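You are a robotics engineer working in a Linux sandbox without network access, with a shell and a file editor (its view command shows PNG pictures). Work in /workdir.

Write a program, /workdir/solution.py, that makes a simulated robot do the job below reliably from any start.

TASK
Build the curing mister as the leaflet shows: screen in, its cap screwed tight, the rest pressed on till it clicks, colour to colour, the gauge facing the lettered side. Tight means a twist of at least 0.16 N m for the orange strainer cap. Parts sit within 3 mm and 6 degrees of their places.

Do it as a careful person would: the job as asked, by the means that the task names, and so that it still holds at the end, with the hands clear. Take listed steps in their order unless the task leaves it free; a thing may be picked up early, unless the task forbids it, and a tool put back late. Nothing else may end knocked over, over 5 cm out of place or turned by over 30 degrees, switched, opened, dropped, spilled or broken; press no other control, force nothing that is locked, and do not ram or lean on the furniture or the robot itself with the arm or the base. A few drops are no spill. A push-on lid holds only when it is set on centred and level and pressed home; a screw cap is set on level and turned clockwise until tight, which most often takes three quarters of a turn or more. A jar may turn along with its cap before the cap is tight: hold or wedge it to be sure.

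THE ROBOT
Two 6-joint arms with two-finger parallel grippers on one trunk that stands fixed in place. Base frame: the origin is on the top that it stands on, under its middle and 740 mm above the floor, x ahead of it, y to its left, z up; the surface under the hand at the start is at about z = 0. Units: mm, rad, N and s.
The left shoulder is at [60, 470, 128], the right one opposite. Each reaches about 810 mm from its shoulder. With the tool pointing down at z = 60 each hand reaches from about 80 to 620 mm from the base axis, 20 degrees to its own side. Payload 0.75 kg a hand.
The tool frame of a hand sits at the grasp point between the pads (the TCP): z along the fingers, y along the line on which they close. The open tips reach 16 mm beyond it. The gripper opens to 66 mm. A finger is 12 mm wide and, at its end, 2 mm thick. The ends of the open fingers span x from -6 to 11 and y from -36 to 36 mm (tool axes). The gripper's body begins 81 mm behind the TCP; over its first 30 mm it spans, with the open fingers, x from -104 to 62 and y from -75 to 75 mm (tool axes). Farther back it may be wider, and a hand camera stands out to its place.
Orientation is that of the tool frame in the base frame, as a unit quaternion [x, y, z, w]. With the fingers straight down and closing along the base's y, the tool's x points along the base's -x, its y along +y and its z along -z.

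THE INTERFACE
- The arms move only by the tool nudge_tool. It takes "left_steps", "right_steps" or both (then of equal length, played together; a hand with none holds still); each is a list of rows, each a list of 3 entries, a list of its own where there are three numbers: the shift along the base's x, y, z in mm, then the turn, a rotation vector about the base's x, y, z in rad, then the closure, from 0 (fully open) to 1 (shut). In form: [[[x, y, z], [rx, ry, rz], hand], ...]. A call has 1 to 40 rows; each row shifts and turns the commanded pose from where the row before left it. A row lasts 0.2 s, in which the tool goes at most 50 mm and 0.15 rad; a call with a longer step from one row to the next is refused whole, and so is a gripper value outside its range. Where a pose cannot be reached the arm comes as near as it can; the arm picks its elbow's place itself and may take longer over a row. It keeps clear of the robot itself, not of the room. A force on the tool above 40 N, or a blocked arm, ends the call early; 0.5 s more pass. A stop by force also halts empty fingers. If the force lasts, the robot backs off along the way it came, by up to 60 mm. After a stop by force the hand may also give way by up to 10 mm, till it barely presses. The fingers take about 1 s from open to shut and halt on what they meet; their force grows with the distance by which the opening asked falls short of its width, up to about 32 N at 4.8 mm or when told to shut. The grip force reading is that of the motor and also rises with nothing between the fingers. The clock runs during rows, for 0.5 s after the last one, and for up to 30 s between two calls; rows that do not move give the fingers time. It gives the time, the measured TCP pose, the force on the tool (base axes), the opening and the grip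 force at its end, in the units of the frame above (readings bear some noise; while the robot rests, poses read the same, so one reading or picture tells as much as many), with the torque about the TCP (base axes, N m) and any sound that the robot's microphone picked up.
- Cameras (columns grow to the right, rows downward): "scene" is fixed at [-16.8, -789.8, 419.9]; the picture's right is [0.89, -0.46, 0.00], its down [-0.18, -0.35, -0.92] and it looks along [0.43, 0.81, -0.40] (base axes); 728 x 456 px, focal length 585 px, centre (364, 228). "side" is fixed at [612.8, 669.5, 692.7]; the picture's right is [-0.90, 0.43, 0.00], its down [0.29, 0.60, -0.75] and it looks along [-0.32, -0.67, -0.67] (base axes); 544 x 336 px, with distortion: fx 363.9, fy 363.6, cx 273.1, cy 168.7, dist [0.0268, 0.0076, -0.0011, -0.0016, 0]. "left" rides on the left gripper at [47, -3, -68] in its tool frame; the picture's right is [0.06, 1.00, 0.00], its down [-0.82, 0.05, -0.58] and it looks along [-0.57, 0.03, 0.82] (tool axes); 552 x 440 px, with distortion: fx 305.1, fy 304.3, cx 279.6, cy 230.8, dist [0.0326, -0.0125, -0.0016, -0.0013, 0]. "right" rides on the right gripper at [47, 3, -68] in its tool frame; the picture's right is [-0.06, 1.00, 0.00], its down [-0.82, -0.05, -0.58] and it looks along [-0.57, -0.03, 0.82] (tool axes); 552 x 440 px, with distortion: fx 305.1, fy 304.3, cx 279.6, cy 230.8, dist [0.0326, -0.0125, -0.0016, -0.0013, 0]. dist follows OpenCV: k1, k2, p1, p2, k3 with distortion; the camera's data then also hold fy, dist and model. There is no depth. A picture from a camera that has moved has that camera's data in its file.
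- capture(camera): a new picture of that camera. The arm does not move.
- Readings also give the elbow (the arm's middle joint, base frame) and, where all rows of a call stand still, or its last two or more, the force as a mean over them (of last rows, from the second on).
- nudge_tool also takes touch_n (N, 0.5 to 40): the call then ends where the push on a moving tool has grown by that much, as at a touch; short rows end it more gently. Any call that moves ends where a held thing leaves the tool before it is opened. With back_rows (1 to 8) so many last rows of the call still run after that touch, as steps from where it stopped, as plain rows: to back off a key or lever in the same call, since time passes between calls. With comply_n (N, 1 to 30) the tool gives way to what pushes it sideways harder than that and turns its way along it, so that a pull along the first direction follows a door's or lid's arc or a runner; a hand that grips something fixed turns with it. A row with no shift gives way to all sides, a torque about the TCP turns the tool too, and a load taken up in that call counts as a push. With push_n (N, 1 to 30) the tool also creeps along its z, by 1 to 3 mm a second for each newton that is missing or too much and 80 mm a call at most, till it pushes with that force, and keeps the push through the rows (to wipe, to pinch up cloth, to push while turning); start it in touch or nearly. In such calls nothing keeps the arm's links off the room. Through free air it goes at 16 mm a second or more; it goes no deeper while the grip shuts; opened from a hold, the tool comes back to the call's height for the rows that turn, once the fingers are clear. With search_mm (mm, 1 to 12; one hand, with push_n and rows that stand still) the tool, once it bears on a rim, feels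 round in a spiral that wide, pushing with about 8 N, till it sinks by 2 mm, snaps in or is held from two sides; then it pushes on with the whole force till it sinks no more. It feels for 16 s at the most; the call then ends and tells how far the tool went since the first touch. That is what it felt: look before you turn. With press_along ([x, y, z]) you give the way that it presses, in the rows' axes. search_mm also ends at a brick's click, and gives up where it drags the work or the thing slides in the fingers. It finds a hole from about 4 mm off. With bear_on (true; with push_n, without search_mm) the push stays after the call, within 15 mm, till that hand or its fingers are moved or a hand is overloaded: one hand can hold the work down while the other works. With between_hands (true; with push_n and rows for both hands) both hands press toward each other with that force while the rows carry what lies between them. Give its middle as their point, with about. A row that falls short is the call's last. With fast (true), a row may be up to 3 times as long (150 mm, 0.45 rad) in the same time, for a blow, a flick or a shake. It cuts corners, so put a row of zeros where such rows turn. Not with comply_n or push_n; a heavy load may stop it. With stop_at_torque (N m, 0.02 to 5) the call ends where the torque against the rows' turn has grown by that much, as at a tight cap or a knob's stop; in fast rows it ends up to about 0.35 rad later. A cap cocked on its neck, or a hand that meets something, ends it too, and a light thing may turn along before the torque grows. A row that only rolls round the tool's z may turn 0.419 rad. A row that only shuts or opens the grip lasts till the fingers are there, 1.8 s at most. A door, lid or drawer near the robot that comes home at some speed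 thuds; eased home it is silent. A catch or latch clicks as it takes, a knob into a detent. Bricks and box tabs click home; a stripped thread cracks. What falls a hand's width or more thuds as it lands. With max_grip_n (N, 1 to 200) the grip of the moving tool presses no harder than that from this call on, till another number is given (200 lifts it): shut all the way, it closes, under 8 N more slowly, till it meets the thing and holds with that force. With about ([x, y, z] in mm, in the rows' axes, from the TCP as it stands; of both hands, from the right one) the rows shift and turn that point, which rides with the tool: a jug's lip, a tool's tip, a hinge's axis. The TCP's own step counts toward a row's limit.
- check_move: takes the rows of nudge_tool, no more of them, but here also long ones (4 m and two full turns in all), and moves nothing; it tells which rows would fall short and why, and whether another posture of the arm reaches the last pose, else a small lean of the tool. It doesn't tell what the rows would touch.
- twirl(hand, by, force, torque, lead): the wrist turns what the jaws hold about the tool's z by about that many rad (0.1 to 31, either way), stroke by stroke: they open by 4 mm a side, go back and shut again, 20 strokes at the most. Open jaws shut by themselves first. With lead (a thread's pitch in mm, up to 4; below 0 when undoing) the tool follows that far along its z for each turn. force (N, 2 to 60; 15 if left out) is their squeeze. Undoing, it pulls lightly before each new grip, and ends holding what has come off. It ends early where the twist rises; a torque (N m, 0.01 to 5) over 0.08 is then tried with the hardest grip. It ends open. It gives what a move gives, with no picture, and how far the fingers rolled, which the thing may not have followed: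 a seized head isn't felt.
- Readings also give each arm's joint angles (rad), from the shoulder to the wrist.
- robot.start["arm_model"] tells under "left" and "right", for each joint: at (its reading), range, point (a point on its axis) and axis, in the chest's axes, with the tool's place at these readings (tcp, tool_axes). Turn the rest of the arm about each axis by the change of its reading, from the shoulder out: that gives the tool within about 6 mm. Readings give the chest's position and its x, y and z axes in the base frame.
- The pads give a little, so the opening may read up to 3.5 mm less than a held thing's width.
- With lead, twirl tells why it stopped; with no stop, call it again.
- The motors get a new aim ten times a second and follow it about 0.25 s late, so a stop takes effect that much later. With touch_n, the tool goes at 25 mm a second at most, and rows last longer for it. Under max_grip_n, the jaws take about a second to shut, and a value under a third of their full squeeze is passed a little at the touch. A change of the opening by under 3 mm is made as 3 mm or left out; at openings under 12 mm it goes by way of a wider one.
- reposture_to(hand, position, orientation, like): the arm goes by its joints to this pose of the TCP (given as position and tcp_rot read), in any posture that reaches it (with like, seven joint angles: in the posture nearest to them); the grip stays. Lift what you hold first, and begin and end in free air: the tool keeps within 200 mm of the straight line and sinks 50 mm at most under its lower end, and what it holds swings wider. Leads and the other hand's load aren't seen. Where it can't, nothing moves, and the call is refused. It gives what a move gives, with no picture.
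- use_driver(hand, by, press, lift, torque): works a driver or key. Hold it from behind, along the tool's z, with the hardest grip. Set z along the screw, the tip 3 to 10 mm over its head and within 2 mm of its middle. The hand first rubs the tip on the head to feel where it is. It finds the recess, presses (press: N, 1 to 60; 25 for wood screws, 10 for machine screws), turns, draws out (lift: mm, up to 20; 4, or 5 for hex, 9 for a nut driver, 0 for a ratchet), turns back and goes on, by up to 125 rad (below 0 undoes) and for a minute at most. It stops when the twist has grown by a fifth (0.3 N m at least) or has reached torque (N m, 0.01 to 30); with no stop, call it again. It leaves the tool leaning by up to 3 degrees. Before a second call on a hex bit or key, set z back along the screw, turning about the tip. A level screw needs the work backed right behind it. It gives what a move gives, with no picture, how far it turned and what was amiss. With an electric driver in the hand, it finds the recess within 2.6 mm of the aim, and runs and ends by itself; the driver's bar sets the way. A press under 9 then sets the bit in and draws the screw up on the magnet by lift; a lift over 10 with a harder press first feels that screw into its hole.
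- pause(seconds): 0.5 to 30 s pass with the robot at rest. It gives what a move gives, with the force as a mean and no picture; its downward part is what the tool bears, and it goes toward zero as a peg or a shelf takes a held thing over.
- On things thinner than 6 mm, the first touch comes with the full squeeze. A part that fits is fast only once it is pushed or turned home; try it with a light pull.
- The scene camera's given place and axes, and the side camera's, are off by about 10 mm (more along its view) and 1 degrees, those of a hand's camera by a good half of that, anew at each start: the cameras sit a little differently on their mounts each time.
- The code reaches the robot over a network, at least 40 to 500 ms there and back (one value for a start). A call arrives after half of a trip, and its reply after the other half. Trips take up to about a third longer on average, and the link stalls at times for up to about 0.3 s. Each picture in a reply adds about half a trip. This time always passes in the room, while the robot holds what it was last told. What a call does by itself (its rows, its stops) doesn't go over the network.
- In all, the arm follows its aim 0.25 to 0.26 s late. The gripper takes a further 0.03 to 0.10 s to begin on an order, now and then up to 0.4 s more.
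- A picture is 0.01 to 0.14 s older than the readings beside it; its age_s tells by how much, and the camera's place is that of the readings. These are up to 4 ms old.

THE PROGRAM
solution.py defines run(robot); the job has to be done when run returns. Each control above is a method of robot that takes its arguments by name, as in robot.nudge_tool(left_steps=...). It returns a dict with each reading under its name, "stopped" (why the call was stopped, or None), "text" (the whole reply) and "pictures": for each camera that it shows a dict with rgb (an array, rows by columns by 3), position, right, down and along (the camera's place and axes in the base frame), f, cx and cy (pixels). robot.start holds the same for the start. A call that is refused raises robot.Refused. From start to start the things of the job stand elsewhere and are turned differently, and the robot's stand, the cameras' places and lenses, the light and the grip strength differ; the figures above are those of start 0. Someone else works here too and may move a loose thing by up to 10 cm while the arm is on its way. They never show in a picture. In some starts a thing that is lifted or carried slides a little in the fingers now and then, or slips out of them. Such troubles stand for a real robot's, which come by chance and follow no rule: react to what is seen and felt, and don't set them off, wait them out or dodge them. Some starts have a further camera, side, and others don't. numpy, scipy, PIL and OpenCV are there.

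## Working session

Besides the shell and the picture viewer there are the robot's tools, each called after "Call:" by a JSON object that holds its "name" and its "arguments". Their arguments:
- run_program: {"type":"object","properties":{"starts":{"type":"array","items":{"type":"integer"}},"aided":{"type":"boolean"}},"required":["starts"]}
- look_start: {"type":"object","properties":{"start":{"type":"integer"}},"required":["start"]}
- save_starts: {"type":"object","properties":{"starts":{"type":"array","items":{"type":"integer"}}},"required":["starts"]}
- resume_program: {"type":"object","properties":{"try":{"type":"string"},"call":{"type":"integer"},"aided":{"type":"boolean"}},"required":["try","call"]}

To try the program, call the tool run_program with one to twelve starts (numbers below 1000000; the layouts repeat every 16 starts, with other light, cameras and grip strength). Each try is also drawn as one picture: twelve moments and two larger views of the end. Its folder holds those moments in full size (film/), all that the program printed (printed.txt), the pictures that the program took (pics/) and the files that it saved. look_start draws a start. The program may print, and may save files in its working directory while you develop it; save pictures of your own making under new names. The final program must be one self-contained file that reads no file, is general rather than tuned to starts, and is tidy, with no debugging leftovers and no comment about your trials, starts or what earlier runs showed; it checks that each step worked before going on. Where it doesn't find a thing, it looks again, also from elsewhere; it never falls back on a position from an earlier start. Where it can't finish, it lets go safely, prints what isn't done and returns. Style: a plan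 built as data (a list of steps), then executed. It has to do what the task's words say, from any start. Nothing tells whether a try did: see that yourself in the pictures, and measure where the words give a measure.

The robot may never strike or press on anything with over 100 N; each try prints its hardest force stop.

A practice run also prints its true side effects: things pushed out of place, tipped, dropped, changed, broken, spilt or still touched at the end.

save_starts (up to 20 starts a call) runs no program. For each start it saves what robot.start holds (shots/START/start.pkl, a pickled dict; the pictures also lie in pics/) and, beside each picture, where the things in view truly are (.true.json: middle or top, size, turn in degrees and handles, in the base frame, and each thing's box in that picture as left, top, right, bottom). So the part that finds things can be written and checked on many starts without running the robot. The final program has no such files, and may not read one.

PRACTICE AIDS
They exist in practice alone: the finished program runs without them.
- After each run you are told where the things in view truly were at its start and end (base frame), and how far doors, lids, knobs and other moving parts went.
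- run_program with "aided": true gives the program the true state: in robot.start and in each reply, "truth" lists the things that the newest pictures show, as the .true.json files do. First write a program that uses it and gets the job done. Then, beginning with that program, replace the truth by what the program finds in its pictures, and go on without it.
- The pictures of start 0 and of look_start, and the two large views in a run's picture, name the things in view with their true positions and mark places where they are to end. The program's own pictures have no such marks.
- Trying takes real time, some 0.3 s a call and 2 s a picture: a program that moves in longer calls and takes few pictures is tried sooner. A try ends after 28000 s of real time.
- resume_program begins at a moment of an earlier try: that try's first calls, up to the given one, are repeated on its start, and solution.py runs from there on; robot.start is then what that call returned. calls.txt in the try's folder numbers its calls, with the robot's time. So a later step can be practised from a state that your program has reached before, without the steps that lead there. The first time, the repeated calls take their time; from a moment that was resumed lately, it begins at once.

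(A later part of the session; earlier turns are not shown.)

```bash
cd /workdir; cat src/10_geometry* src/20_shapes* src/25_parts*
```

```text
"""Builds the curing mister with two arms, guided by the hand cameras.

Poses are 4x4 matrices (mm, base frame). A part's own frame has its origin in the mouth of its
socket and z along its axis, pointing up once it is fitted.
"""
from contextlib import suppress
from dataclasses import dataclass
from functools import cached_property

import cv2
import numpy as np
from scipy.sparse.csgraph import dijkstra
from scipy.spatial import ConvexHull
from scipy.spatial.transform import Rotation

DEG = np.pi / 180
X, Y, Z = 0, 1, 2
RANDOM = np.random.default_rng(1)


# ---------------------------------------------------------------- geometry

def shift(x=0.0, y=0.0, z=0.0):
    """Translation; like the other helpers here it also works on stacks."""
    offset = np.stack(np.broadcast_arrays(x, y, z), -1)
    pose = np.tile(np.eye(4), offset.shape[:-1] + (1, 1))
    pose[..., :3, 3] = offset
    return pose


def turn(axis, angle):
    pose = np.tile(np.eye(4), np.shape(angle) + (1, 1))
    i, j = (axis + 1) % 3, (axis + 2) % 3
    pose[..., i, i] = pose[..., j, j] = np.cos(angle)
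    pose[..., j, i] = np.sin(angle)
    pose[..., i, j] = -np.sin(angle)
    return pose


def frame(rotation, position):
    pose = np.eye(4)
    pose[:3, :3], pose[:3, 3] = rotation, position
    return pose


def inv(pose):
    back = pose.copy()
    back[..., :3, :3] = np.swapaxes(pose[..., :3, :3], -1, -2)
    back[..., :3, 3:] = -back[..., :3, :3] @ pose[..., :3, 3:]
    return back


def rotate(pose, vectors):
    return vectors @ np.swapaxes(pose[..., :3, :3], -1, -2)


def apply(pose, points):
    return rotate(pose, points) + (pose[..., None, :3, 3] if pose.ndim > 2 else pose[:3, 3])


def norm(vectors):
    return np.sqrt((np.asarray(vectors) ** 2).sum(-1))


def unit(vectors):
    return vectors / np.maximum(norm(vectors), 1e-9)[..., None]


def wrap(angle):
    return (angle + np.pi) % (2 * np.pi) - np.pi


def moved(pose, step):
    """The pose shifted by step[:3] and turned about its origin by step[3:], in the outer axes."""
    return frame(cv2.Rodrigues(np.array(step[3:], float))[0] @ pose[:3, :3], pose[:3, 3] + step[:3])


def between(start, end):
    """The step that moves start to end."""
    spin = Rotation.from_matrix(end[:3, :3] @ start[:3, :3].T).as_rotvec()
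    return np.r_[end[:3, 3] - start[:3, 3], spin]


def tilt_of(pose):
    """Angle between the pose's z axis and straight up."""
    return np.arccos(np.clip(pose[..., 2, 2], -1, 1))


def heading(vector):
    return np.arctan2(vector[..., 1], vector[..., 0])


# ---------------------------------------------------------------- arm kinematics

UPPER_ARM, FOREARM, HAND, ELBOW_CRANK = 305.9, 300.0, 199.7, 0.196
SIDES = {"left": -1, "right": 1}
JOINT_LOW = np.array([-2.2, -1.5, 0.65, -1.9, 0.22, -2.85])
JOINT_HIGH = np.array([2.9, 1.15, 2.85, 1.9, 2.10, 2.85])


def shoulder(side):
    return np.array([60.0, -470.0 * side, 128.0])


def links(side, joints):
    """Frames of the elbow, the wrist and the tool."""
    q = np.moveaxis(joints, -1, 0)
    waist = shift(*shoulder(side)) @ turn(Z, side * q[0])
    elbow = waist @ turn(Y, q[1] + ELBOW_CRANK) @ shift(z=UPPER_ARM) @ turn(Y, q[2] - ELBOW_CRANK)
    wrist = elbow @ shift(z=FOREARM) @ turn(Z, side * q[3]) @ turn(Y, q[4])
    return elbow, wrist, wrist @ turn(Z, side * q[5]) @ shift(z=HAND)


def forward(side, joints):
    return links(side, joints)[2]


def inverse(side, tool):
    """Joint angles for a tool pose; out of reach, those of the stretched arm."""
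    wrist = tool[..., :3, 3] - HAND * tool[..., :3, 2] - shoulder(side)
    cosine = (norm(wrist) ** 2 - UPPER_ARM ** 2 - FOREARM ** 2) / (2 * UPPER_ARM * FOREARM)
    bend = np.arccos(np.clip(cosine, -1, 1))
    lift = (np.arctan2(norm(wrist[..., :2]), wrist[..., 2])
            - np.arctan2(FOREARM * np.sin(bend), UPPER_ARM + FOREARM * np.cos(bend)))
    rest = turn(Y, -lift - bend) @ turn(Z, -heading(wrist)) @ tool
    return np.stack([side * heading(wrist), lift - ELBOW_CRANK, bend + ELBOW_CRANK,
                     side * heading(rest[..., :2, 2]), tilt_of(rest),
                     side * np.arctan2(rest[..., 2, 1], -rest[..., 2, 0])], -1)


def within_limits(joints, margin=0.0):
    return ((joints > JOINT_LOW + margin) & (joints < JOINT_HIGH - margin)).all(-1)


def jacobian(side, joints):
    tool = forward(side, joints)
    return np.array([between(tool, other) for other in forward(side, joints + 1e-5 * np.eye(6))]).T / 1e-5
# ---------------------------------------------------------------- shapes

MATERIALS = ["other", "red", "yellow", "green", "blue", "orange", "black", "white", "steel", "mesh",
             "brass", "block", "wood", "finger"]


def cone(material, low, high, radius, top_radius=None, at=(0, 0, 0), axis=(0, 0, 1)):
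    """A cylinder or cut cone: base point, axis, length, both radii, material."""
    return np.r_[np.add(at, np.multiply(axis, low)), axis, high - low, radius, top_radius or radius,
                 MATERIALS.index(material)]


class Shape:
    """A solid made of cones and convex hulls, with sample points on its edges and faces."""

    def __init__(self, cones=(), hulls=(), edge_step=1.5, face_step=4.0):
        self.cones = np.array(cones, float).reshape(-1, 10)
        self.hulls = [(MATERIALS.index(material), ConvexHull(corners)) for material, corners in hulls]
        self.planes = [np.unique(hull.equations.round(5), axis=0) for _, hull in self.hulls]
        self.edge_step, self.face_step = edge_step, face_step

    @staticmethod
    def _ring(axis, radius, step):
        angles = np.linspace(0, 2 * np.pi, max(8, int(2 * np.pi * radius / step)), endpoint=False)[:, None]
        first = unit(np.cross(axis, [1, 0.1, 0]))
        return np.cos(angles) * first + np.sin(angles) * np.cross(axis, first)

    @cached_property
    def creases(self):
        """Rows of point and direction along all sharp edges."""
        rows = []
        for piece in self.cones:
            base, axis = piece[:3], piece[3:6]
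            for height, radius in ((0, piece[7]), (piece[6], piece[8])):
                ring = self._ring(axis, radius, self.edge_step)
                rows.append(np.c_[base + axis * height + radius * ring, np.cross(axis, ring)])
        for _, hull in self.hulls:
            for face, corner in np.ndindex(hull.neighbors.shape):
                other = hull.neighbors[face, corner]
                if other > face and hull.equations[face, :3] @ hull.equations[other, :3] < 0.9999:
                    start, end = hull.points[np.delete(hull.simplices[face], corner)]
                    count = int(norm(end - start) / (2 * self.edge_step)) + 1
                    points = start + (end - start) * (np.arange(count)[:, None] + 0.5) / count
                    rows.append(np.c_[points, np.tile(unit(end - start), (count, 1))])
        return np.vstack(rows)

    def outline(self, eye):
        """The creases and the cones' flanks as seen from a point in the shape's frame."""
        rows = [self.creases]
        for piece in self.cones:
            base, axis, length, radius = piece[:3], piece[3:6], piece[6], piece[7]
            slope, height = (piece[8] - radius) / length, (eye - base) @ axis
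            across = eye - base - height * axis
            cosine = (radius + slope * height) / (norm(across) + 1e-9)
            count = int(length / self.edge_step * 1.5)
            if abs(cosine) < 0.98 and count > 1:
                heights = (np.arange(count)[:, None] + 0.5) / count * length
                for sine in np.sqrt(1 - cosine ** 2) * np.array([-1, 1]):
                    out = unit(across) * cosine + np.cross(axis, unit(across)) * sine
                    rows.append(np.c_[base + axis * heights + out * (radius + slope * heights),
                                      np.tile(unit(axis + slope * out), (count, 1))])
        return np.hsplit(np.vstack(rows), 2)

    @cached_property
    def skin(self):
        """Points, normals, areas and materials of samples of the outer surface."""
        rows, step = [], self.face_step

        def add(points, normals, area, material):
            rows.append(np.c_[points, np.broadcast_to(normals, points.shape),
                              np.tile([area / len(points), material], (len(points), 1))])

        for piece in self.cones:
            base, axis, (length, low, high, material) = piece[:3], piece[3:6], piece[6:]
            count = max(1, round(length / step))
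            for share in (np.arange(count) + 0.5) / count:
                radius = low + share * (high - low)
                ring = self._ring(axis, radius, step * 1.3)
                add(base + axis * share * length + ring * radius, unit(ring + axis * (low - high) / length),
                    2 * np.pi * radius * np.hypot(length, low - high) / count, material)
            for height, radius, way in ((0, low, -1), (length, high, 1)):
                count = max(1, round(radius / step))
                for inner in (np.arange(count) + 0.5) / count * radius:
                    add(base + axis * height + inner * self._ring(axis, inner, step * 1.3), way * axis,
                        2 * np.pi * inner * radius / count, material)
        for material, hull in self.hulls:
            for corners, plane in zip(hull.points[hull.simplices], hull.equations):
                area = norm(np.cross(corners[1] - corners[0], corners[2] - corners[0])) / 2
                if area > step ** 2:
                    add(RANDOM.dirichlet([1, 1, 1], int(area / step ** 2 / 3) + 1) @ corners, plane[:3], area, material)
        rows = np.vstack(rows)
        rows = rows[~self.contains(rows[:, :3] + 0.3 * rows[:, 3:6])]
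        return rows[:, :3], rows[:, 3:6], rows[:, 6], rows[:, 7].astype(int)

    @cached_property
    def convex_pieces(self):
        """Corner points of each convex piece."""
        rings = [self._ring(piece[3:6], 1, 0.4) for piece in self.cones]
        return [np.vstack([piece[:3] + ring * piece[7], piece[:3] + piece[3:6] * piece[6] + ring * piece[8]])
                for piece, ring in zip(self.cones, rings)] + [hull.points for _, hull in self.hulls]

    def contains(self, points):
        inside = np.zeros(len(points), bool)
        for piece in self.cones:
            height = (points - piece[:3]) @ piece[3:6]
            radius = piece[7] + (piece[8] - piece[7]) * height / piece[6]
            inside |= (height > 0) & (height < piece[6]) & (norm(points - piece[:3]) ** 2 < radius ** 2 + height ** 2)
        for planes in self.planes:
            inside |= (points @ planes[:, :3].T + planes[:, 3] < 0).all(1)
        return inside


def cast(scene, rays):
    """Depth, material and scene index of what unit rays from the origin hit in [(shape, pose)]."""
    depth, material, item = np.full(len(rays), np.inf), np.zeros(len(rays), int), np.full(len(rays), -1)
    cones = np.vstack([np.c_[apply(pose, shape.cones[:, :3]), rotate(pose, shape.cones[:, 3:6]),
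                             shape.cones[:, 6:], np.full(len(shape.cones), index)]
                       for index, (shape, pose) in enumerate(scene)])
    middle = cones[:, :3] + cones[:, 3:6] * cones[:, 6:7] / 2
    bound = norm(middle) ** 2 - cones[:, 6] ** 2 / 4 - cones[:, 7:9].max(1) ** 2
    which, ray = np.nonzero(middle @ rays.T > np.sqrt(np.maximum(bound, 0))[:, None])
    cones, way = cones[which], rays[ray]
    base, axis, length = cones[:, :3], cones[:, 3:6], cones[:, 6]
    along, offset = (way * axis).sum(1) + 1e-12, (base * axis).sum(1)
    slope = (cones[:, 8] - cones[:, 7]) / length
    radius = cones[:, 7] - slope * offset
    a = 1 - along ** 2 * (1 + slope ** 2) + 1e-12
    b = along * offset - (way * base).sum(1) - radius * slope * along
    square = b ** 2 - a * (norm(base) ** 2 - offset ** 2 - radius ** 2)
    first, second = (-b - np.sqrt(abs(square))) / a, (-b + np.sqrt(abs(square))) / a
    caps = np.array([offset, offset + length]) / along
    near = np.maximum(np.where((a > 0) | (slope * along > 0), first, -np.inf), caps.min(0))
    far = np.minimum(np.where((a > 0) | (slope * along <= 0), second, np.inf), caps.max(0))
    hits = np.nonzero((square > 0) & (near < far) & (near > 0))[0]
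    hits = hits[np.argsort(-near[hits])]
    depth[ray[hits]], material[ray[hits]], item[ray[hits]] = near[hits], cones[hits, 9], cones[hits, 10]
    for index, (shape, pose) in enumerate(scene):
        for (hull_material, _), planes in zip(shape.hulls, shape.planes):
            normals = rotate(pose, planes[:, :3])
            facing = normals @ rays.T + 1e-12
            reach = (normals @ pose[:3, 3] - planes[:, 3])[:, None] / facing
            near, far = np.where(facing < 0, reach, -np.inf).max(0), np.where(facing > 0, reach, np.inf).min(0)
            hits = (near < far) & (near > 0) & (near < depth)
            depth[hits], material[hits], item[hits] = near[hits], hull_material, index
    return depth, material, item


def finger_shape(side):
    """One finger in the tool frame, with the gripper shut."""
    tip = [(7.4, 17), (-2.5, 17), (1.3, -1)]
    profiles = [tip + [(15.7, -25), (5.7, -25)], [(15.7, -25), (5.7, -25), (8.8, -42), (18.2, -38)],
                [(18.2, -38), (8.8, -42), (18, -51), (24.9, -45), (26.2, -51), (21.7, -57), (17, -55)],
                [(2.5, 17)] + tip[1:] + [(-17.6, -48.3), (-26.3, -48.3)],
                [(-17.6, -48.3), (-26.3, -48.3), (-31, -62), (-23, -62)],
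                [(21.7, -57), (17, -55), (-25, -60), (-25, -75), (18, -75)]]
    return Shape(hulls=[("finger", [(x, side * (PAD_SLOPE * (FINGER_TIP - z) + thickness), z) for x, z in profile
                                    for thickness in (0, min(20, 1.9 + 0.44 * (FINGER_TIP - z)))])
                        for profile in profiles], edge_step=0.6)


FINGER_TIP, PAD_SLOPE, PAD = 17.0, 0.102, np.array([2.5, 0, 11])
FINGERS = {side: finger_shape(side) for side in (1, -1)}


def finger_outline(width):
    """Points and directions along the finger edges that stand out against any background."""
    points, ways = [], []
    for side in (1, -1):
        def corner(x, z, outer=False):
            back = FINGER_TIP - z
            return np.array([x, side * (width / 2 + (1.9 + 0.442 * back if outer else PAD_SLOPE * back)), z])

        for start, end, way, shares in ((corner(7.4, 17), corner(-2.5, 17), -1, np.linspace(0.2, 0.8, 8)),
                                        (corner(-2.5, 17), corner(-25.1, -45), -1, np.linspace(0.04, 0.9, 25)),
                                        (corner(7.4, 17, True), corner(15.8, -25, True), 1, np.linspace(0.04, 0.9, 25))):
            points.append(start + (end - start) * shares[:, None])
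            ways.append(np.tile(unit(end - start) * way * side, (len(shares), 1)))
    return np.vstack(points), np.vstack(ways)


def finger_scene(tool, width):
    return [(shape, tool @ shift(y=side * width / 2)) for side, shape in FINGERS.items()]
# ---------------------------------------------------------------- the board, the block and the parts

BOARD_TOP, BOARD_HALF = 12.0, np.array([165, 420])
PEGS = [(62, y) for y in (-365, -295, -225, 235, 320)]
BLOCK_TOP, BLOCK_HALF, WASHER, SPIGOT_LENGTH = 37.0, np.array([150, 55]), 3.0, 10.5
WELL, WELL_TOP = (-116, 24), 22.0
SPIGOTS = {"gauge": (-46, 30, 4.9, "steel"), "drain cap": (-119, -36, 3.9, "black"), "hose tail": (-51, -31, 4.9, "blue"),
           "red riser": (14, 30, 4.9, "red"), "yellow riser": (67, 30, 4.9, "yellow"), "green riser": (120, 30, 4.9, "green"),
           "red knob": (14, -31, 3.9, "red"), "yellow knob": (67, -31, 3.9, "yellow"), "green knob": (120, -31, 3.9, "green")}


def slab(half, profile):
    return [(sx * (half[0] - inset), sy * (half[1] - inset), z) for sx in (-1, 1) for sy in (-1, 1) for inset, z in profile]


def block_shape(fitted=()):
    """The block and the parts on it. The origin is the middle of the top face; the lettered side faces -y."""
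    cones = [cone("brass", 0, WELL_TOP, 16.4, at=WELL + (0,))]
    hulls = [("block", slab(BLOCK_HALF, ((2, 0), (0, -2), (0, -23.5), (1.5, -25))))]
    for x, y, radius, colour in SPIGOTS.values():
        cones.append(cone("brass", WASHER, WASHER + SPIGOT_LENGTH, radius, at=(x, y, 0)))
        if colour == "steel":
            hulls.append((colour, [(x + 12.4 * np.cos(a), y + 12.4 * np.sin(a), z)
                                   for a in np.arange(6) * 60 * DEG for z in (0, WASHER)]))
        else:
            cones.append(cone(colour, 0, WASHER, 12.45, at=(x, y, 0)))
    for part in fitted:
        cones += list(part.shape.cones + np.r_[part.seat, np.zeros(7)])
    return Shape(cones, hulls, edge_step=2.2, face_step=7.0)


BOARD = Shape([cone("wood", 0, 12, 4.5, at=peg + (0,)) for peg in PEGS],
              [("wood", slab(BOARD_HALF, ((1, 0), (0, -1), (0, -BOARD_TOP))))], edge_step=4.0, face_step=18.0)


@dataclass(frozen=True)
class Hold:
    """Where the pads go: at a height and half a width apart, along y turned by spin about z and then by slant about x.

    A makeshift hold only serves to get a part out of a tight place.
    """
    height: float
    radius: float
    spin: float = 0.0
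    slant: float = 0.0
    makeshift: bool = False


@dataclass(eq=False)
class Part:
    """seat: where its origin belongs on the block; entry: how far above that it first meets its spigot or well.

    ledge: the height at which shut fingers can bear on it; lying: its tilt when it lies; bore: its socket's radius.
    """
    name: str
    shape: Shape
    colours: tuple
    length: float
    holds: list
    seat: tuple
    ledge: float = 0.0
    entry: float = SPIGOT_LENGTH
    lying: float = 90 * DEG
    bore: float = 0.0
    round: bool = True
    reversible: bool = False
    stands_on_head: bool = False
    confirmed: bool = False
    pose: np.ndarray = None
    held: bool = False
    fitted: bool = False

    def middle(self, pose=None):
        pose = self.pose if pose is None else pose
        return pose[..., :3, 3] + pose[..., :3, 2] * self.length / 2


def make_parts():
    """All the parts by name, those that are hardest to mistake first."""
    def on_spigot(name, height=0.0):
        return SPIGOTS[name][:2] + (WASHER + height,)

    def makeshift(*rows):
        return [Hold(*row, makeshift=True) for row in rows]

    def by_its_ends(length):
        return makeshift((length / 2, length / 2, 0, 90))

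    risers, knobs, nozzles = [], [], []
    for colour, length in (("red", 78), ("yellow", 103), ("green", 128)):
        riser = [cone(colour, 0, 17.4, 10.45), cone(colour, 17.4, 18.2, 10.45, 9.6), cone("white", 18.2, length - 14, 6.95),
                 cone("white", length - 14, length - 9.8, 8.8), cone("brass", length - 9.8, length - 0.5, 3.9)]
        knob = [cone(colour, 0, 13.4, 8.9), cone(colour, 13.4, 15.3, 8.9, 14.2), cone(colour, 15.3, 25.9, 14.2),
                cone(colour, 25.9, 26.9, 14.2, 13.2)]
        nozzle = [cone(colour, 0, 19.2, 9.5), cone(colour, 19.2, 23, 9.5, 5), cone("brass", 23, 28, 4.45, 3.6)]
        risers.append(Part(colour + " riser", Shape(riser, face_step=5.0), (colour,), length,
                           [Hold(13, 10.5)] + makeshift((34, 7), (length - 26, 7)), on_spigot(colour + " riser"), 18, lying=91.3 * DEG))
        knobs.append(Part(colour + " knob", Shape(knob), (colour,), 27, [Hold(20.5, 14.2)] + by_its_ends(27),
                          on_spigot(colour + " knob"), 27, lying=93 * DEG, stands_on_head=True))
        nozzles.append(Part(colour + " nozzle", Shape(nozzle, face_step=3.5), (colour,), 28, [Hold(11, 9.5)] + by_its_ends(28),
                            on_spigot(colour + " riser", length - 10), 20, entry=10))
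    dial = dict(at=(0, 0, 40), axis=(0, 1, 0))
    gauge = [cone("steel", 0, 17.3, 10.45), cone("steel", 17.3, 21, 4.2), cone("black", -8.8, 9.7, 19.85, **dial),
             cone("white", -9.9, -8.8, 17.5, **dial)]
    gauge_holds = [Hold(40, 20, 90), Hold(40, 20, -90), Hold(40, 9.3), Hold(40, 9.3, 180)] + makeshift(
        *[(height, radius, spin, slant) for spin in (-90, 90)
          for height, radius, slant in ((9, 10.5, 0), (40, 20, -45), (40, 20, -23), (40, 20, 23), (40, 20, 45))])
    tail = [cone("blue", 0, 17.5, 10.45), cone("blue", 17.5, 25, 8.5, 6.4)] + [cone("blue", z, z + 7, 7.6, 6.4) for z in (25, 32, 39)]
    screen = [cone("white", 0, 3.9, 11.3), cone("mesh", 3.9, 38.1, 10.85), cone("white", 38.1, 42, 11.3)]
    others = [Part("strainer cap", Shape([cone("orange", 0, 38.9, 20.7), cone("orange", 38.9, 41.5, 20.7, 17.7)], face_step=6.0),
                   ("orange",), 42, [Hold(30, 20.7)] + makeshift((19, 20.7), (9, 20.7)), WELL + (8,), entry=WELL_TOP - 8, bore=17),
              Part("gauge", Shape(gauge, face_step=5.0), ("black", "steel"), 60, gauge_holds,
                   on_spigot("gauge"), 60, lying=92 * DEG, round=False),
              Part("hose tail", Shape(tail), ("blue",), 46, [Hold(13.5, 10.5)] + makeshift((33, 7.5)) + by_its_ends(46),
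                   on_spigot("hose tail"), 17.5, lying=96 * DEG),
              Part("screen", Shape(screen), ("white", "mesh"), 42, [Hold(33, 11)] + makeshift((21, 11)) + by_its_ends(42),
                   WELL + (0,), entry=WELL_TOP, reversible=True),
              Part("drain cap", Shape([cone("black", 0, 18.5, 9.47), cone("black", 18.5, 19.9, 9.47, 8.4)], face_step=3.0),
                   ("black",), 20, [Hold(12, 9.45)] + by_its_ends(20), on_spigot("drain cap"), 20, bore=4.3)]
    return {part.name: part for part in risers + knobs + nozzles + others}
```

```bash
cd /workdir; cat src/30_colours* src/35_vision* 
```

```text
# ---------------------------------------------------------------- pictures

# The materials' colours as mixtures over log(red / green), log(blue / green) and log(contrast):
# material, share, mean, lower triangle of the covariance's root. "wood" and "other" are the background.
COLOURS = [
    ("wood", 0.500, (0.27, -0.22, -0.01), (0.031, -0.015, 0.030, -0.017, 0.003, 0.120)),
    ("other", 0.250, (-0.05, -0.22, 0.03), (0.029, 0.007, 0.034, 0.002, 0.010, 0.130)),
    ("other", 0.240, (0.04, -0.03, 0.02), (0.030, -0.005, 0.030, 0.000, 0.000, 0.150)),
    ("other", 0.010, (0.10, -0.19, 0.07), (0.051, -0.009, 0.067, -0.059, 0.255, 0.254)),
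    ("red", 0.798, (0.83, -0.15, 0.06), (0.158, -0.036, 0.040, -0.086, 0.046, 0.213)),
    ("red", 0.202, (0.99, -0.24, -0.39), (0.096, -0.004, 0.055, -0.025, 0.148, 0.308)),
    ("yellow", 0.412, (0.22, -0.90, 0.30), (0.048, -0.042, 0.133, -0.091, 0.003, 0.260)),
    ("yellow", 0.354, (0.27, -1.15, -0.02), (0.048, -0.030, 0.135, -0.181, -0.022, 0.318)),
    ("yellow", 0.233, (0.10, -0.61, 0.38), (0.073, -0.123, 0.143, 0.042, -0.021, 0.208)),
    ("green", 0.805, (-0.46, -0.44, 0.07), (0.094, 0.064, 0.047, 0.086, 0.075, 0.218)),
    ("green", 0.182, (-0.41, -0.54, -0.58), (0.117, 0.032, 0.052, -0.018, 0.117, 0.288)),
    ("blue", 1.000, (-0.36, 0.41, 0.04), (0.081, -0.035, 0.037, 0.020, -0.017, 0.257)),
    ("orange", 0.611, (0.52, -0.76, -0.03), (0.057, -0.082, 0.110, -0.123, -0.061, 0.330)),
    ("orange", 0.389, (0.44, -0.61, 0.29), (0.082, -0.068, 0.102, -0.019, 0.056, 0.192)),
    ("black", 0.836, (0.05, -0.03, -0.30), (0.035, -0.006, 0.033, -0.055, 0.044, 0.257)),
    ("black", 0.164, (0.16, -0.12, -1.07), (0.059, -0.035, 0.045, -0.067, 0.026, 0.235)),
    ("white", 0.609, (0.05, -0.07, 0.49), (0.043, -0.029, 0.049, -0.100, 0.110, 0.264)),
    ("white", 0.308, (0.06, -0.08, 0.41), (0.044, -0.031, 0.051, -0.118, 0.127, 0.267)),
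    ("white", 0.083, (0.08, -0.12, 0.18), (0.040, -0.009, 0.044, -0.037, 0.086, 0.235)),
    ("steel", 1.000, (0.07, -0.07, 0.27), (0.042, -0.018, 0.040, -0.138, 0.101, 0.310)),
    ("mesh", 0.250, (0.03, -0.02, 0.25), (0.039, -0.012, 0.035, 0.000, 0.000, 0.330)),
    ("mesh", 0.500, (0.18, -0.14, -0.44), (0.057, -0.040, 0.041, -0.130, 0.060, 0.201)),
    ("mesh", 0.250, (0.05, -0.04, -0.28), (0.039, -0.012, 0.035, -0.041, 0.011, 0.217)),
    ("brass", 0.818, (0.23, -0.68, -0.01), (0.052, -0.060, 0.091, -0.039, 0.078, 0.316)),
    ("brass", 0.143, (0.10, -0.25, 0.42), (0.074, -0.097, 0.103, -0.205, 0.106, 0.236)),
    ("brass", 0.038, (0.26, -0.63, -0.39), (0.239, -0.164, 0.288, 0.025, 0.019, 0.245)),
    ("block", 0.948, (-0.09, 0.02, 0.11), (0.039, -0.007, 0.031, -0.013, 0.014, 0.217)),
    ("block", 0.052, (0.02, -0.05, -0.46), (0.069, -0.028, 0.038, -0.003, 0.014, 0.246)),
]
COLOUR_LOW, COLOUR_STEP, COLOUR_CELLS = np.array([-1.1, -1.8, -2.0]), np.array([0.025, 0.025, 0.125]), (104, 104, 30)


def colour_cells(features):
    cells = ((features - COLOUR_LOW.astype(np.float32)) / COLOUR_STEP.astype(np.float32)).astype(np.int32)
    return np.ravel_multi_index(np.moveaxis(cells, -1, 0), COLOUR_CELLS, mode="clip")


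def colour_tables():
    """Per colour cell: how common it is, and the evidence for each material. The last cell is 'unseen'."""
    grid = COLOUR_LOW + COLOUR_STEP * (np.indices(COLOUR_CELLS).reshape(3, -1).T + 0.5)
    density = np.zeros((len(grid), len(MATERIALS)), np.float32)
    for material, weight, mean, (aa, ba, bb, ca, cb, cc) in COLOURS:
        root = np.array([[aa, 0, 0], [ba, bb, 0], [ca, cb, cc]])
        distance = norm((grid - mean) @ np.linalg.inv(root).T) ** 2
        density[:, MATERIALS.index(material)] += weight / (aa * bb * cc) * (1 + distance / 12) ** -7.5
    shares = np.where(np.isin(MATERIALS, ["other", "wood"]), 1, 0.02).astype(np.float32)
    overall = density @ shares + 0.01
    evidence = np.clip(np.log(density / (overall[:, None] - density * (shares == 1)) + 1e-9) / 2, -1, 1)
    return np.log(overall), np.pad(evidence, ((0, 1), (0, 0)))


COMMONNESS, EVIDENCE = colour_tables()
UNSEEN = len(COMMONNESS)


class View:
    """An undistorted hand-camera picture, with the camera's pose and the fingers that block it."""

    def __init__(self, picture):
        size, distortion = picture["rgb"].shape[1::-1], np.array(picture.get("dist", np.zeros(5)), float)
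        lens = np.array([[picture["f"], 0, picture["cx"]], [0, picture.get("fy", picture["f"]), picture["cy"]], [0, 0, 1]])
        ideal = cv2.getOptimalNewCameraMatrix(lens, distortion, size, 0)[0]
        self.size, self.focal, self.centre = np.array(size), ideal.diagonal()[:2], ideal[:2, 2]
        maps = cv2.initUndistortRectifyMap(lens, distortion, None, ideal, size, cv2.CV_32FC1)
        self.rgb = cv2.remap(picture["rgb"].astype(np.float32), *maps, cv2.INTER_LINEAR, borderMode=cv2.BORDER_REPLICATE)
        left, _, right = np.linalg.svd(np.c_[picture["right"], picture["down"], picture["along"]])
        self.reported = self.camera = frame(left @ right, picture["position"])
        self.blockers = []

    def pixels(self, points):
        """Where points given in the camera's frame appear."""
        return points[..., :2] / np.maximum(points[..., 2:], 1) * self.focal + self.centre

    def rays(self, pixels):
        return unit(np.concatenate([(pixels - self.centre) / self.focal, np.ones(pixels.shape[:-1] + (1,))], -1))

    def shows(self, pixels, margin=6):
        return ((pixels > margin) & (pixels < self.size - 1 - margin)).all(-1)

    def sample(self, pixels):
        return cv2.remap(self.rgb, pixels.astype(np.float32), None, cv2.INTER_LINEAR, borderMode=cv2.BORDER_REPLICATE)

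    def silhouette(self, scene, grow):
        """Mask of the pixels covered by [(shape, pose in the camera's frame)]."""
        mask = np.zeros(self.rgb.shape[:2], np.uint8)
        for shape, pose in scene:
            for corners in shape.convex_pieces:
                points = apply(pose, corners)
                if points[:, 2].max() > 10:
                    pixels = np.clip(self.pixels(points), -9000, 9000).round().astype(np.int32)
                    cv2.fillConvexPoly(mask, cv2.convexHull(pixels), 1)
        return cv2.dilate(mask, np.ones((2 * grow + 1,) * 2, np.uint8)) > 0

    def colours(self, hidden):
        """Each pixel's two log colour ratios, less the picture's cast, and log brightness against its surroundings."""
        rgb = cv2.GaussianBlur(self.rgb, (0, 0), 0.7) + np.float32(10)
        grey = rgb.mean(2)
        small = np.where(hidden, np.median(grey[~hidden]), grey)[4::8, 4::8].clip(0, 255).astype(np.uint8)
        window = int(np.clip(8 * self.focal[0] / max(self.camera[2, 3], 1), 6, 24)) * 2 + 1
        around = cv2.resize(cv2.medianBlur(small, window).astype(np.float32), grey.shape[::-1])
        features = np.log(np.dstack([rgb[..., 0] / rgb[..., 1], rgb[..., 2] / rgb[..., 1], grey / around]))
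        some = features[::11, ::11][~hidden[::11, ::11]]
        casts = np.stack(np.meshgrid(*[np.arange(-7, 8) * 0.02] * 2, [0.0]), -1).reshape(-1, 1, 3)
        fits = COMMONNESS[colour_cells(some - casts)].mean(1) - (norm(casts[:, 0]) / 0.2) ** 2
        return features - casts[fits.argmax(), 0].astype(np.float32)

    @cached_property
    def cells(self):
        hidden = self.silhouette(self.blockers, 3)
        cells = colour_cells(self.colours(hidden))
        cells[hidden] = cells[[0, -1]] = cells[:, [0, -1]] = UNSEEN
        return cells

    def cells_at(self, pixels, cells=None):
        column, row = np.moveaxis(np.clip(pixels + 0.5, 0, self.size - 1).astype(np.int32), -1, 0)
        return (self.cells if cells is None else cells)[row, column]


def agreement(shape, poses, view, cells=None):
    """For each pose: the seen area of the shape (mm^2) and that area weighted by colour evidence."""
    points, normals, areas, materials = shape.skin
    poses = inv(view.camera) @ poses
    points, normals = apply(poses, points), rotate(poses, normals)
    seen = view.cells_at(view.pixels(points), cells)
    areas = areas * np.maximum(-(points * normals).sum(-1) / norm(points), 0) * (seen != UNSEEN)
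    return areas.sum(-1), (areas * EVIDENCE[seen, materials]).sum(-1)


def visible_edges(view, scene):
    """Edge points of scene[0] that part two materials: points, outward image normals, inner material."""
    shape, pose = scene[0]
    points, ways = shape.outline(inv(pose)[:3, 3])
    placed = apply(pose, points)
    keep = view.shows(view.pixels(placed)) & (placed[:, 2] > 15)
    points, placed, pixels = points[keep], placed[keep], view.pixels(placed[keep])
    normals = unit(view.pixels(placed + 0.1 * rotate(pose, ways[keep])) - pixels)[:, ::-1] * [1, -1]
    rays = view.rays(np.vstack([pixels + normals * offset for offset in (0, -0.4, 0.4, -2, 2)]))
    depth, material, item = (values.reshape(5, -1) for values in cast(scene, rays))
    keep = ((depth[0] > norm(placed) - 0.5) & (material[1] != material[2])
            & (material[1] == material[3]) & (material[2] == material[4]))
    flip = (item[1] != 0) & (item[2] == 0)
    normals[flip] *= -1
    return points[keep], normals[keep], np.where(flip, material[2], material[1])[keep]


def find_edges(view, pixels, normals, inner, reach):
    """Offset along each normal to the likeliest edge, and its weight."""
    offsets = np.arange(-reach - 2.5, reach + 2.51, 0.5)
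    line = pixels[:, None] + normals[:, None] * offsets[:, None]
    profile = sum(view.sample(line + side * normals[:, None, ::-1] * [1, -1]) for side in (-1, 0, 1)) / 3
    logs = np.log(profile + 12)
    logs -= 0.7 * logs.mean(2, keepdims=True)
    strength, contrast = norm(profile[:, 7:-3] - profile[:, 3:-7]), norm(logs[:, 7:-3] - logs[:, 3:-7])
    evidence = EVIDENCE[view.cells_at(line), inner[:, None]]
    peaks = np.zeros(strength.shape, bool)
    peaks[:, 1:-1] = (strength[:, 1:-1] >= strength[:, 2:]) & (strength[:, 1:-1] > strength[:, :-2])
    offsets = offsets[5:-5]
    score = (peaks * np.minimum(contrast, 0.3) * np.exp(-0.5 * (offsets / reach) ** 2)
             * np.exp(0.5 * (evidence[:, :-10] - evidence[:, 10:])))
    rows, best = np.arange(len(pixels)), np.clip(score.argmax(1), 1, len(offsets) - 2)
    before, top, after = (strength[rows, best + step] for step in (-1, 0, 1))
    fine = np.clip(0.5 * (before - after) / (before - 2 * top + after - 1e-9), -1, 1)
    return offsets[best] + 0.5 * fine, (score[rows, best] > 0.04) * np.minimum(top / 20, 1)


def edge_rows(view, points, normals, pivot):
    """How far each edge point moves along its normal (px) per step about the pivot; all in the camera's frame."""
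    scaled = normals * view.focal / points[:, 2:]
    rows = np.c_[scaled, -(scaled * points[:, :2]).sum(1) / points[:, 2]]
    return np.c_[rows, np.cross(points - pivot, rows)]


def stiffness(spread, axes=np.eye(4)):
    """Information matrix of a pose from its spreads (3 in mm, 3 in degrees) along the given axes."""
    both = np.kron(np.eye(2), axes[:3, :3])
    return both @ np.diag((np.array(spread) * [1, 1, 1, DEG, DEG, DEG]) ** -2.0) @ both.T


@dataclass
class Fit:
    pose: np.ndarray
    information: np.ndarray
    support: float
    count: int


def fit_edges(shape, pose, views, prior, others=(), reaches=(5, 3, 2), anchor=None, play=0.01):
    """Refines a pose on the edges in the views.

    The prior ties it to the anchor, the others may hide it, and each view may be off by `play` pixels.
    """
    anchor, slips = pose if anchor is None else anchor, np.zeros(2 * len(views))
    ties = np.diag(np.r_[np.zeros(6), np.full(len(slips), play ** -2.0)])
    ties[:6, :6] = prior
    for reach in reaches:
        matches = []
        for index, view in enumerate(views):
            to_camera = inv(view.camera)
            scene = [(thing, to_camera @ place) for thing, place in [(shape, pose), *others]] + view.blockers
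            points, normals, inner = visible_edges(view, scene)
            if len(points):
                pixels = view.pixels(apply(scene[0][1], points)) + slips[2 * index:][:2]
                offsets, weights = find_edges(view, pixels, normals, inner, reach)
                matches.append((view, points, normals, np.kron(np.eye(len(views))[index], normals),
                                pixels + normals * offsets[:, None], weights))
        if not matches:
            return Fit(pose, np.zeros((6, 6)), 0.0, 0)
        weights = np.concatenate([match[-1] for match in matches])
        for _ in range(4):
            rows, misses = [], []
            for view, points, normals, slip_rows, found, _ in matches:
                seen = inv(view.camera) @ pose
                placed = apply(seen, points)
                own_rows = edge_rows(view, placed, normals, seen[:3, 3]).reshape(-1, 3) @ view.camera[:3, :3].T
                rows.append(np.hstack([own_rows.reshape(-1, 6), slip_rows]))
                misses.append(((found - view.pixels(placed)) * normals).sum(1) - slip_rows @ slips)
            rows, misses = np.vstack(rows), np.concatenate(misses)
            weighted = rows.T * weights / (1 + (misses / max(0.5, reach / 4)) ** 2)
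            step = np.linalg.solve(weighted @ rows + ties, weighted @ misses + ties @ np.r_[between(pose, anchor), -slips])
            pose, slips = moved(pose, step[:6]), slips + step[6:]
    return Fit(pose, (weighted @ rows)[:6, :6], np.mean((weights > 0.4) & (abs(misses) < 1)), len(misses))


def finger_edges(view, tool, width):
    """The fingers' outline: points in the tool frame, their pixels and outward image normals."""
    points, ways = finger_outline(width)
    pixels = view.pixels(apply(tool, points))
    return points, pixels, unit(view.pixels(apply(tool, points + 0.1 * ways)) - pixels)[..., ::-1] * [1, -1]


def fit_mount(views, widths, mount):
    """The camera's pose in the tool frame, from the dark fingers' outlines; None if they aren't found."""
    start = inv(mount)
    grid = np.stack(np.meshgrid(np.arange(-18, 19, 2), np.arange(-18, 19, 2), np.arange(-27, 28, 3)), -1).reshape(-1, 3)
    tools, scores = shift(*grid.T) @ start, 0
    for view, width in zip(views, widths):
        _, pixels, normals = finger_edges(view, tools, width)
        inside, outside = (view.sample(pixels + side * normals).mean(2) for side in (-5, 5))
        scores += (np.clip(np.log((outside + 8) / (inside + 8)), 0, 0.7) * (inside < 80) * view.shows(pixels)).sum(1)
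    tool, prior = tools[scores.argmax()], stiffness((4, 4, 7, 0.7, 0.7, 0.7))
    for reach in (9, 6, 4, 3, 2, 2):
        lines = []
        for view, width in zip(views, widths):
            points, pixels, normals = finger_edges(view, tool, width)
            offsets = np.arange(-reach - 1, reach + 1.01, 0.25)
            grey = view.sample(pixels[:, None] + normals[:, None] * offsets[:, None]).mean(2)
            rise = (grey[:, 8:] - grey[:, :-8]) * (grey[:, :-8] < grey.min(1, keepdims=True) * 2 + 40)
            keep = view.shows(pixels, 8) & (rise.max(1) > 10)
            found = pixels + normals * offsets[4:-4][rise.argmax(1), None]
            lines.append((view, points[keep], normals[keep], found[keep]))
        for _ in range(6):
            rows = np.vstack([edge_rows(view, apply(tool, points), normals, tool[:3, 3]) for view, points, normals, _ in lines])
            misses = np.concatenate([((found - view.pixels(apply(tool, points))) * normals).sum(1)
                                     for view, points, normals, found in lines])
            weighted = rows.T / (max(0.4, reach / 5) ** 2 + misses ** 2)
            tool = moved(tool, np.linalg.solve(weighted @ rows + prior, weighted @ misses + prior @ between(tool, start)))
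    return inv(tool) if np.sum(abs(misses) < 0.7) > 70 * len(views) else None
```

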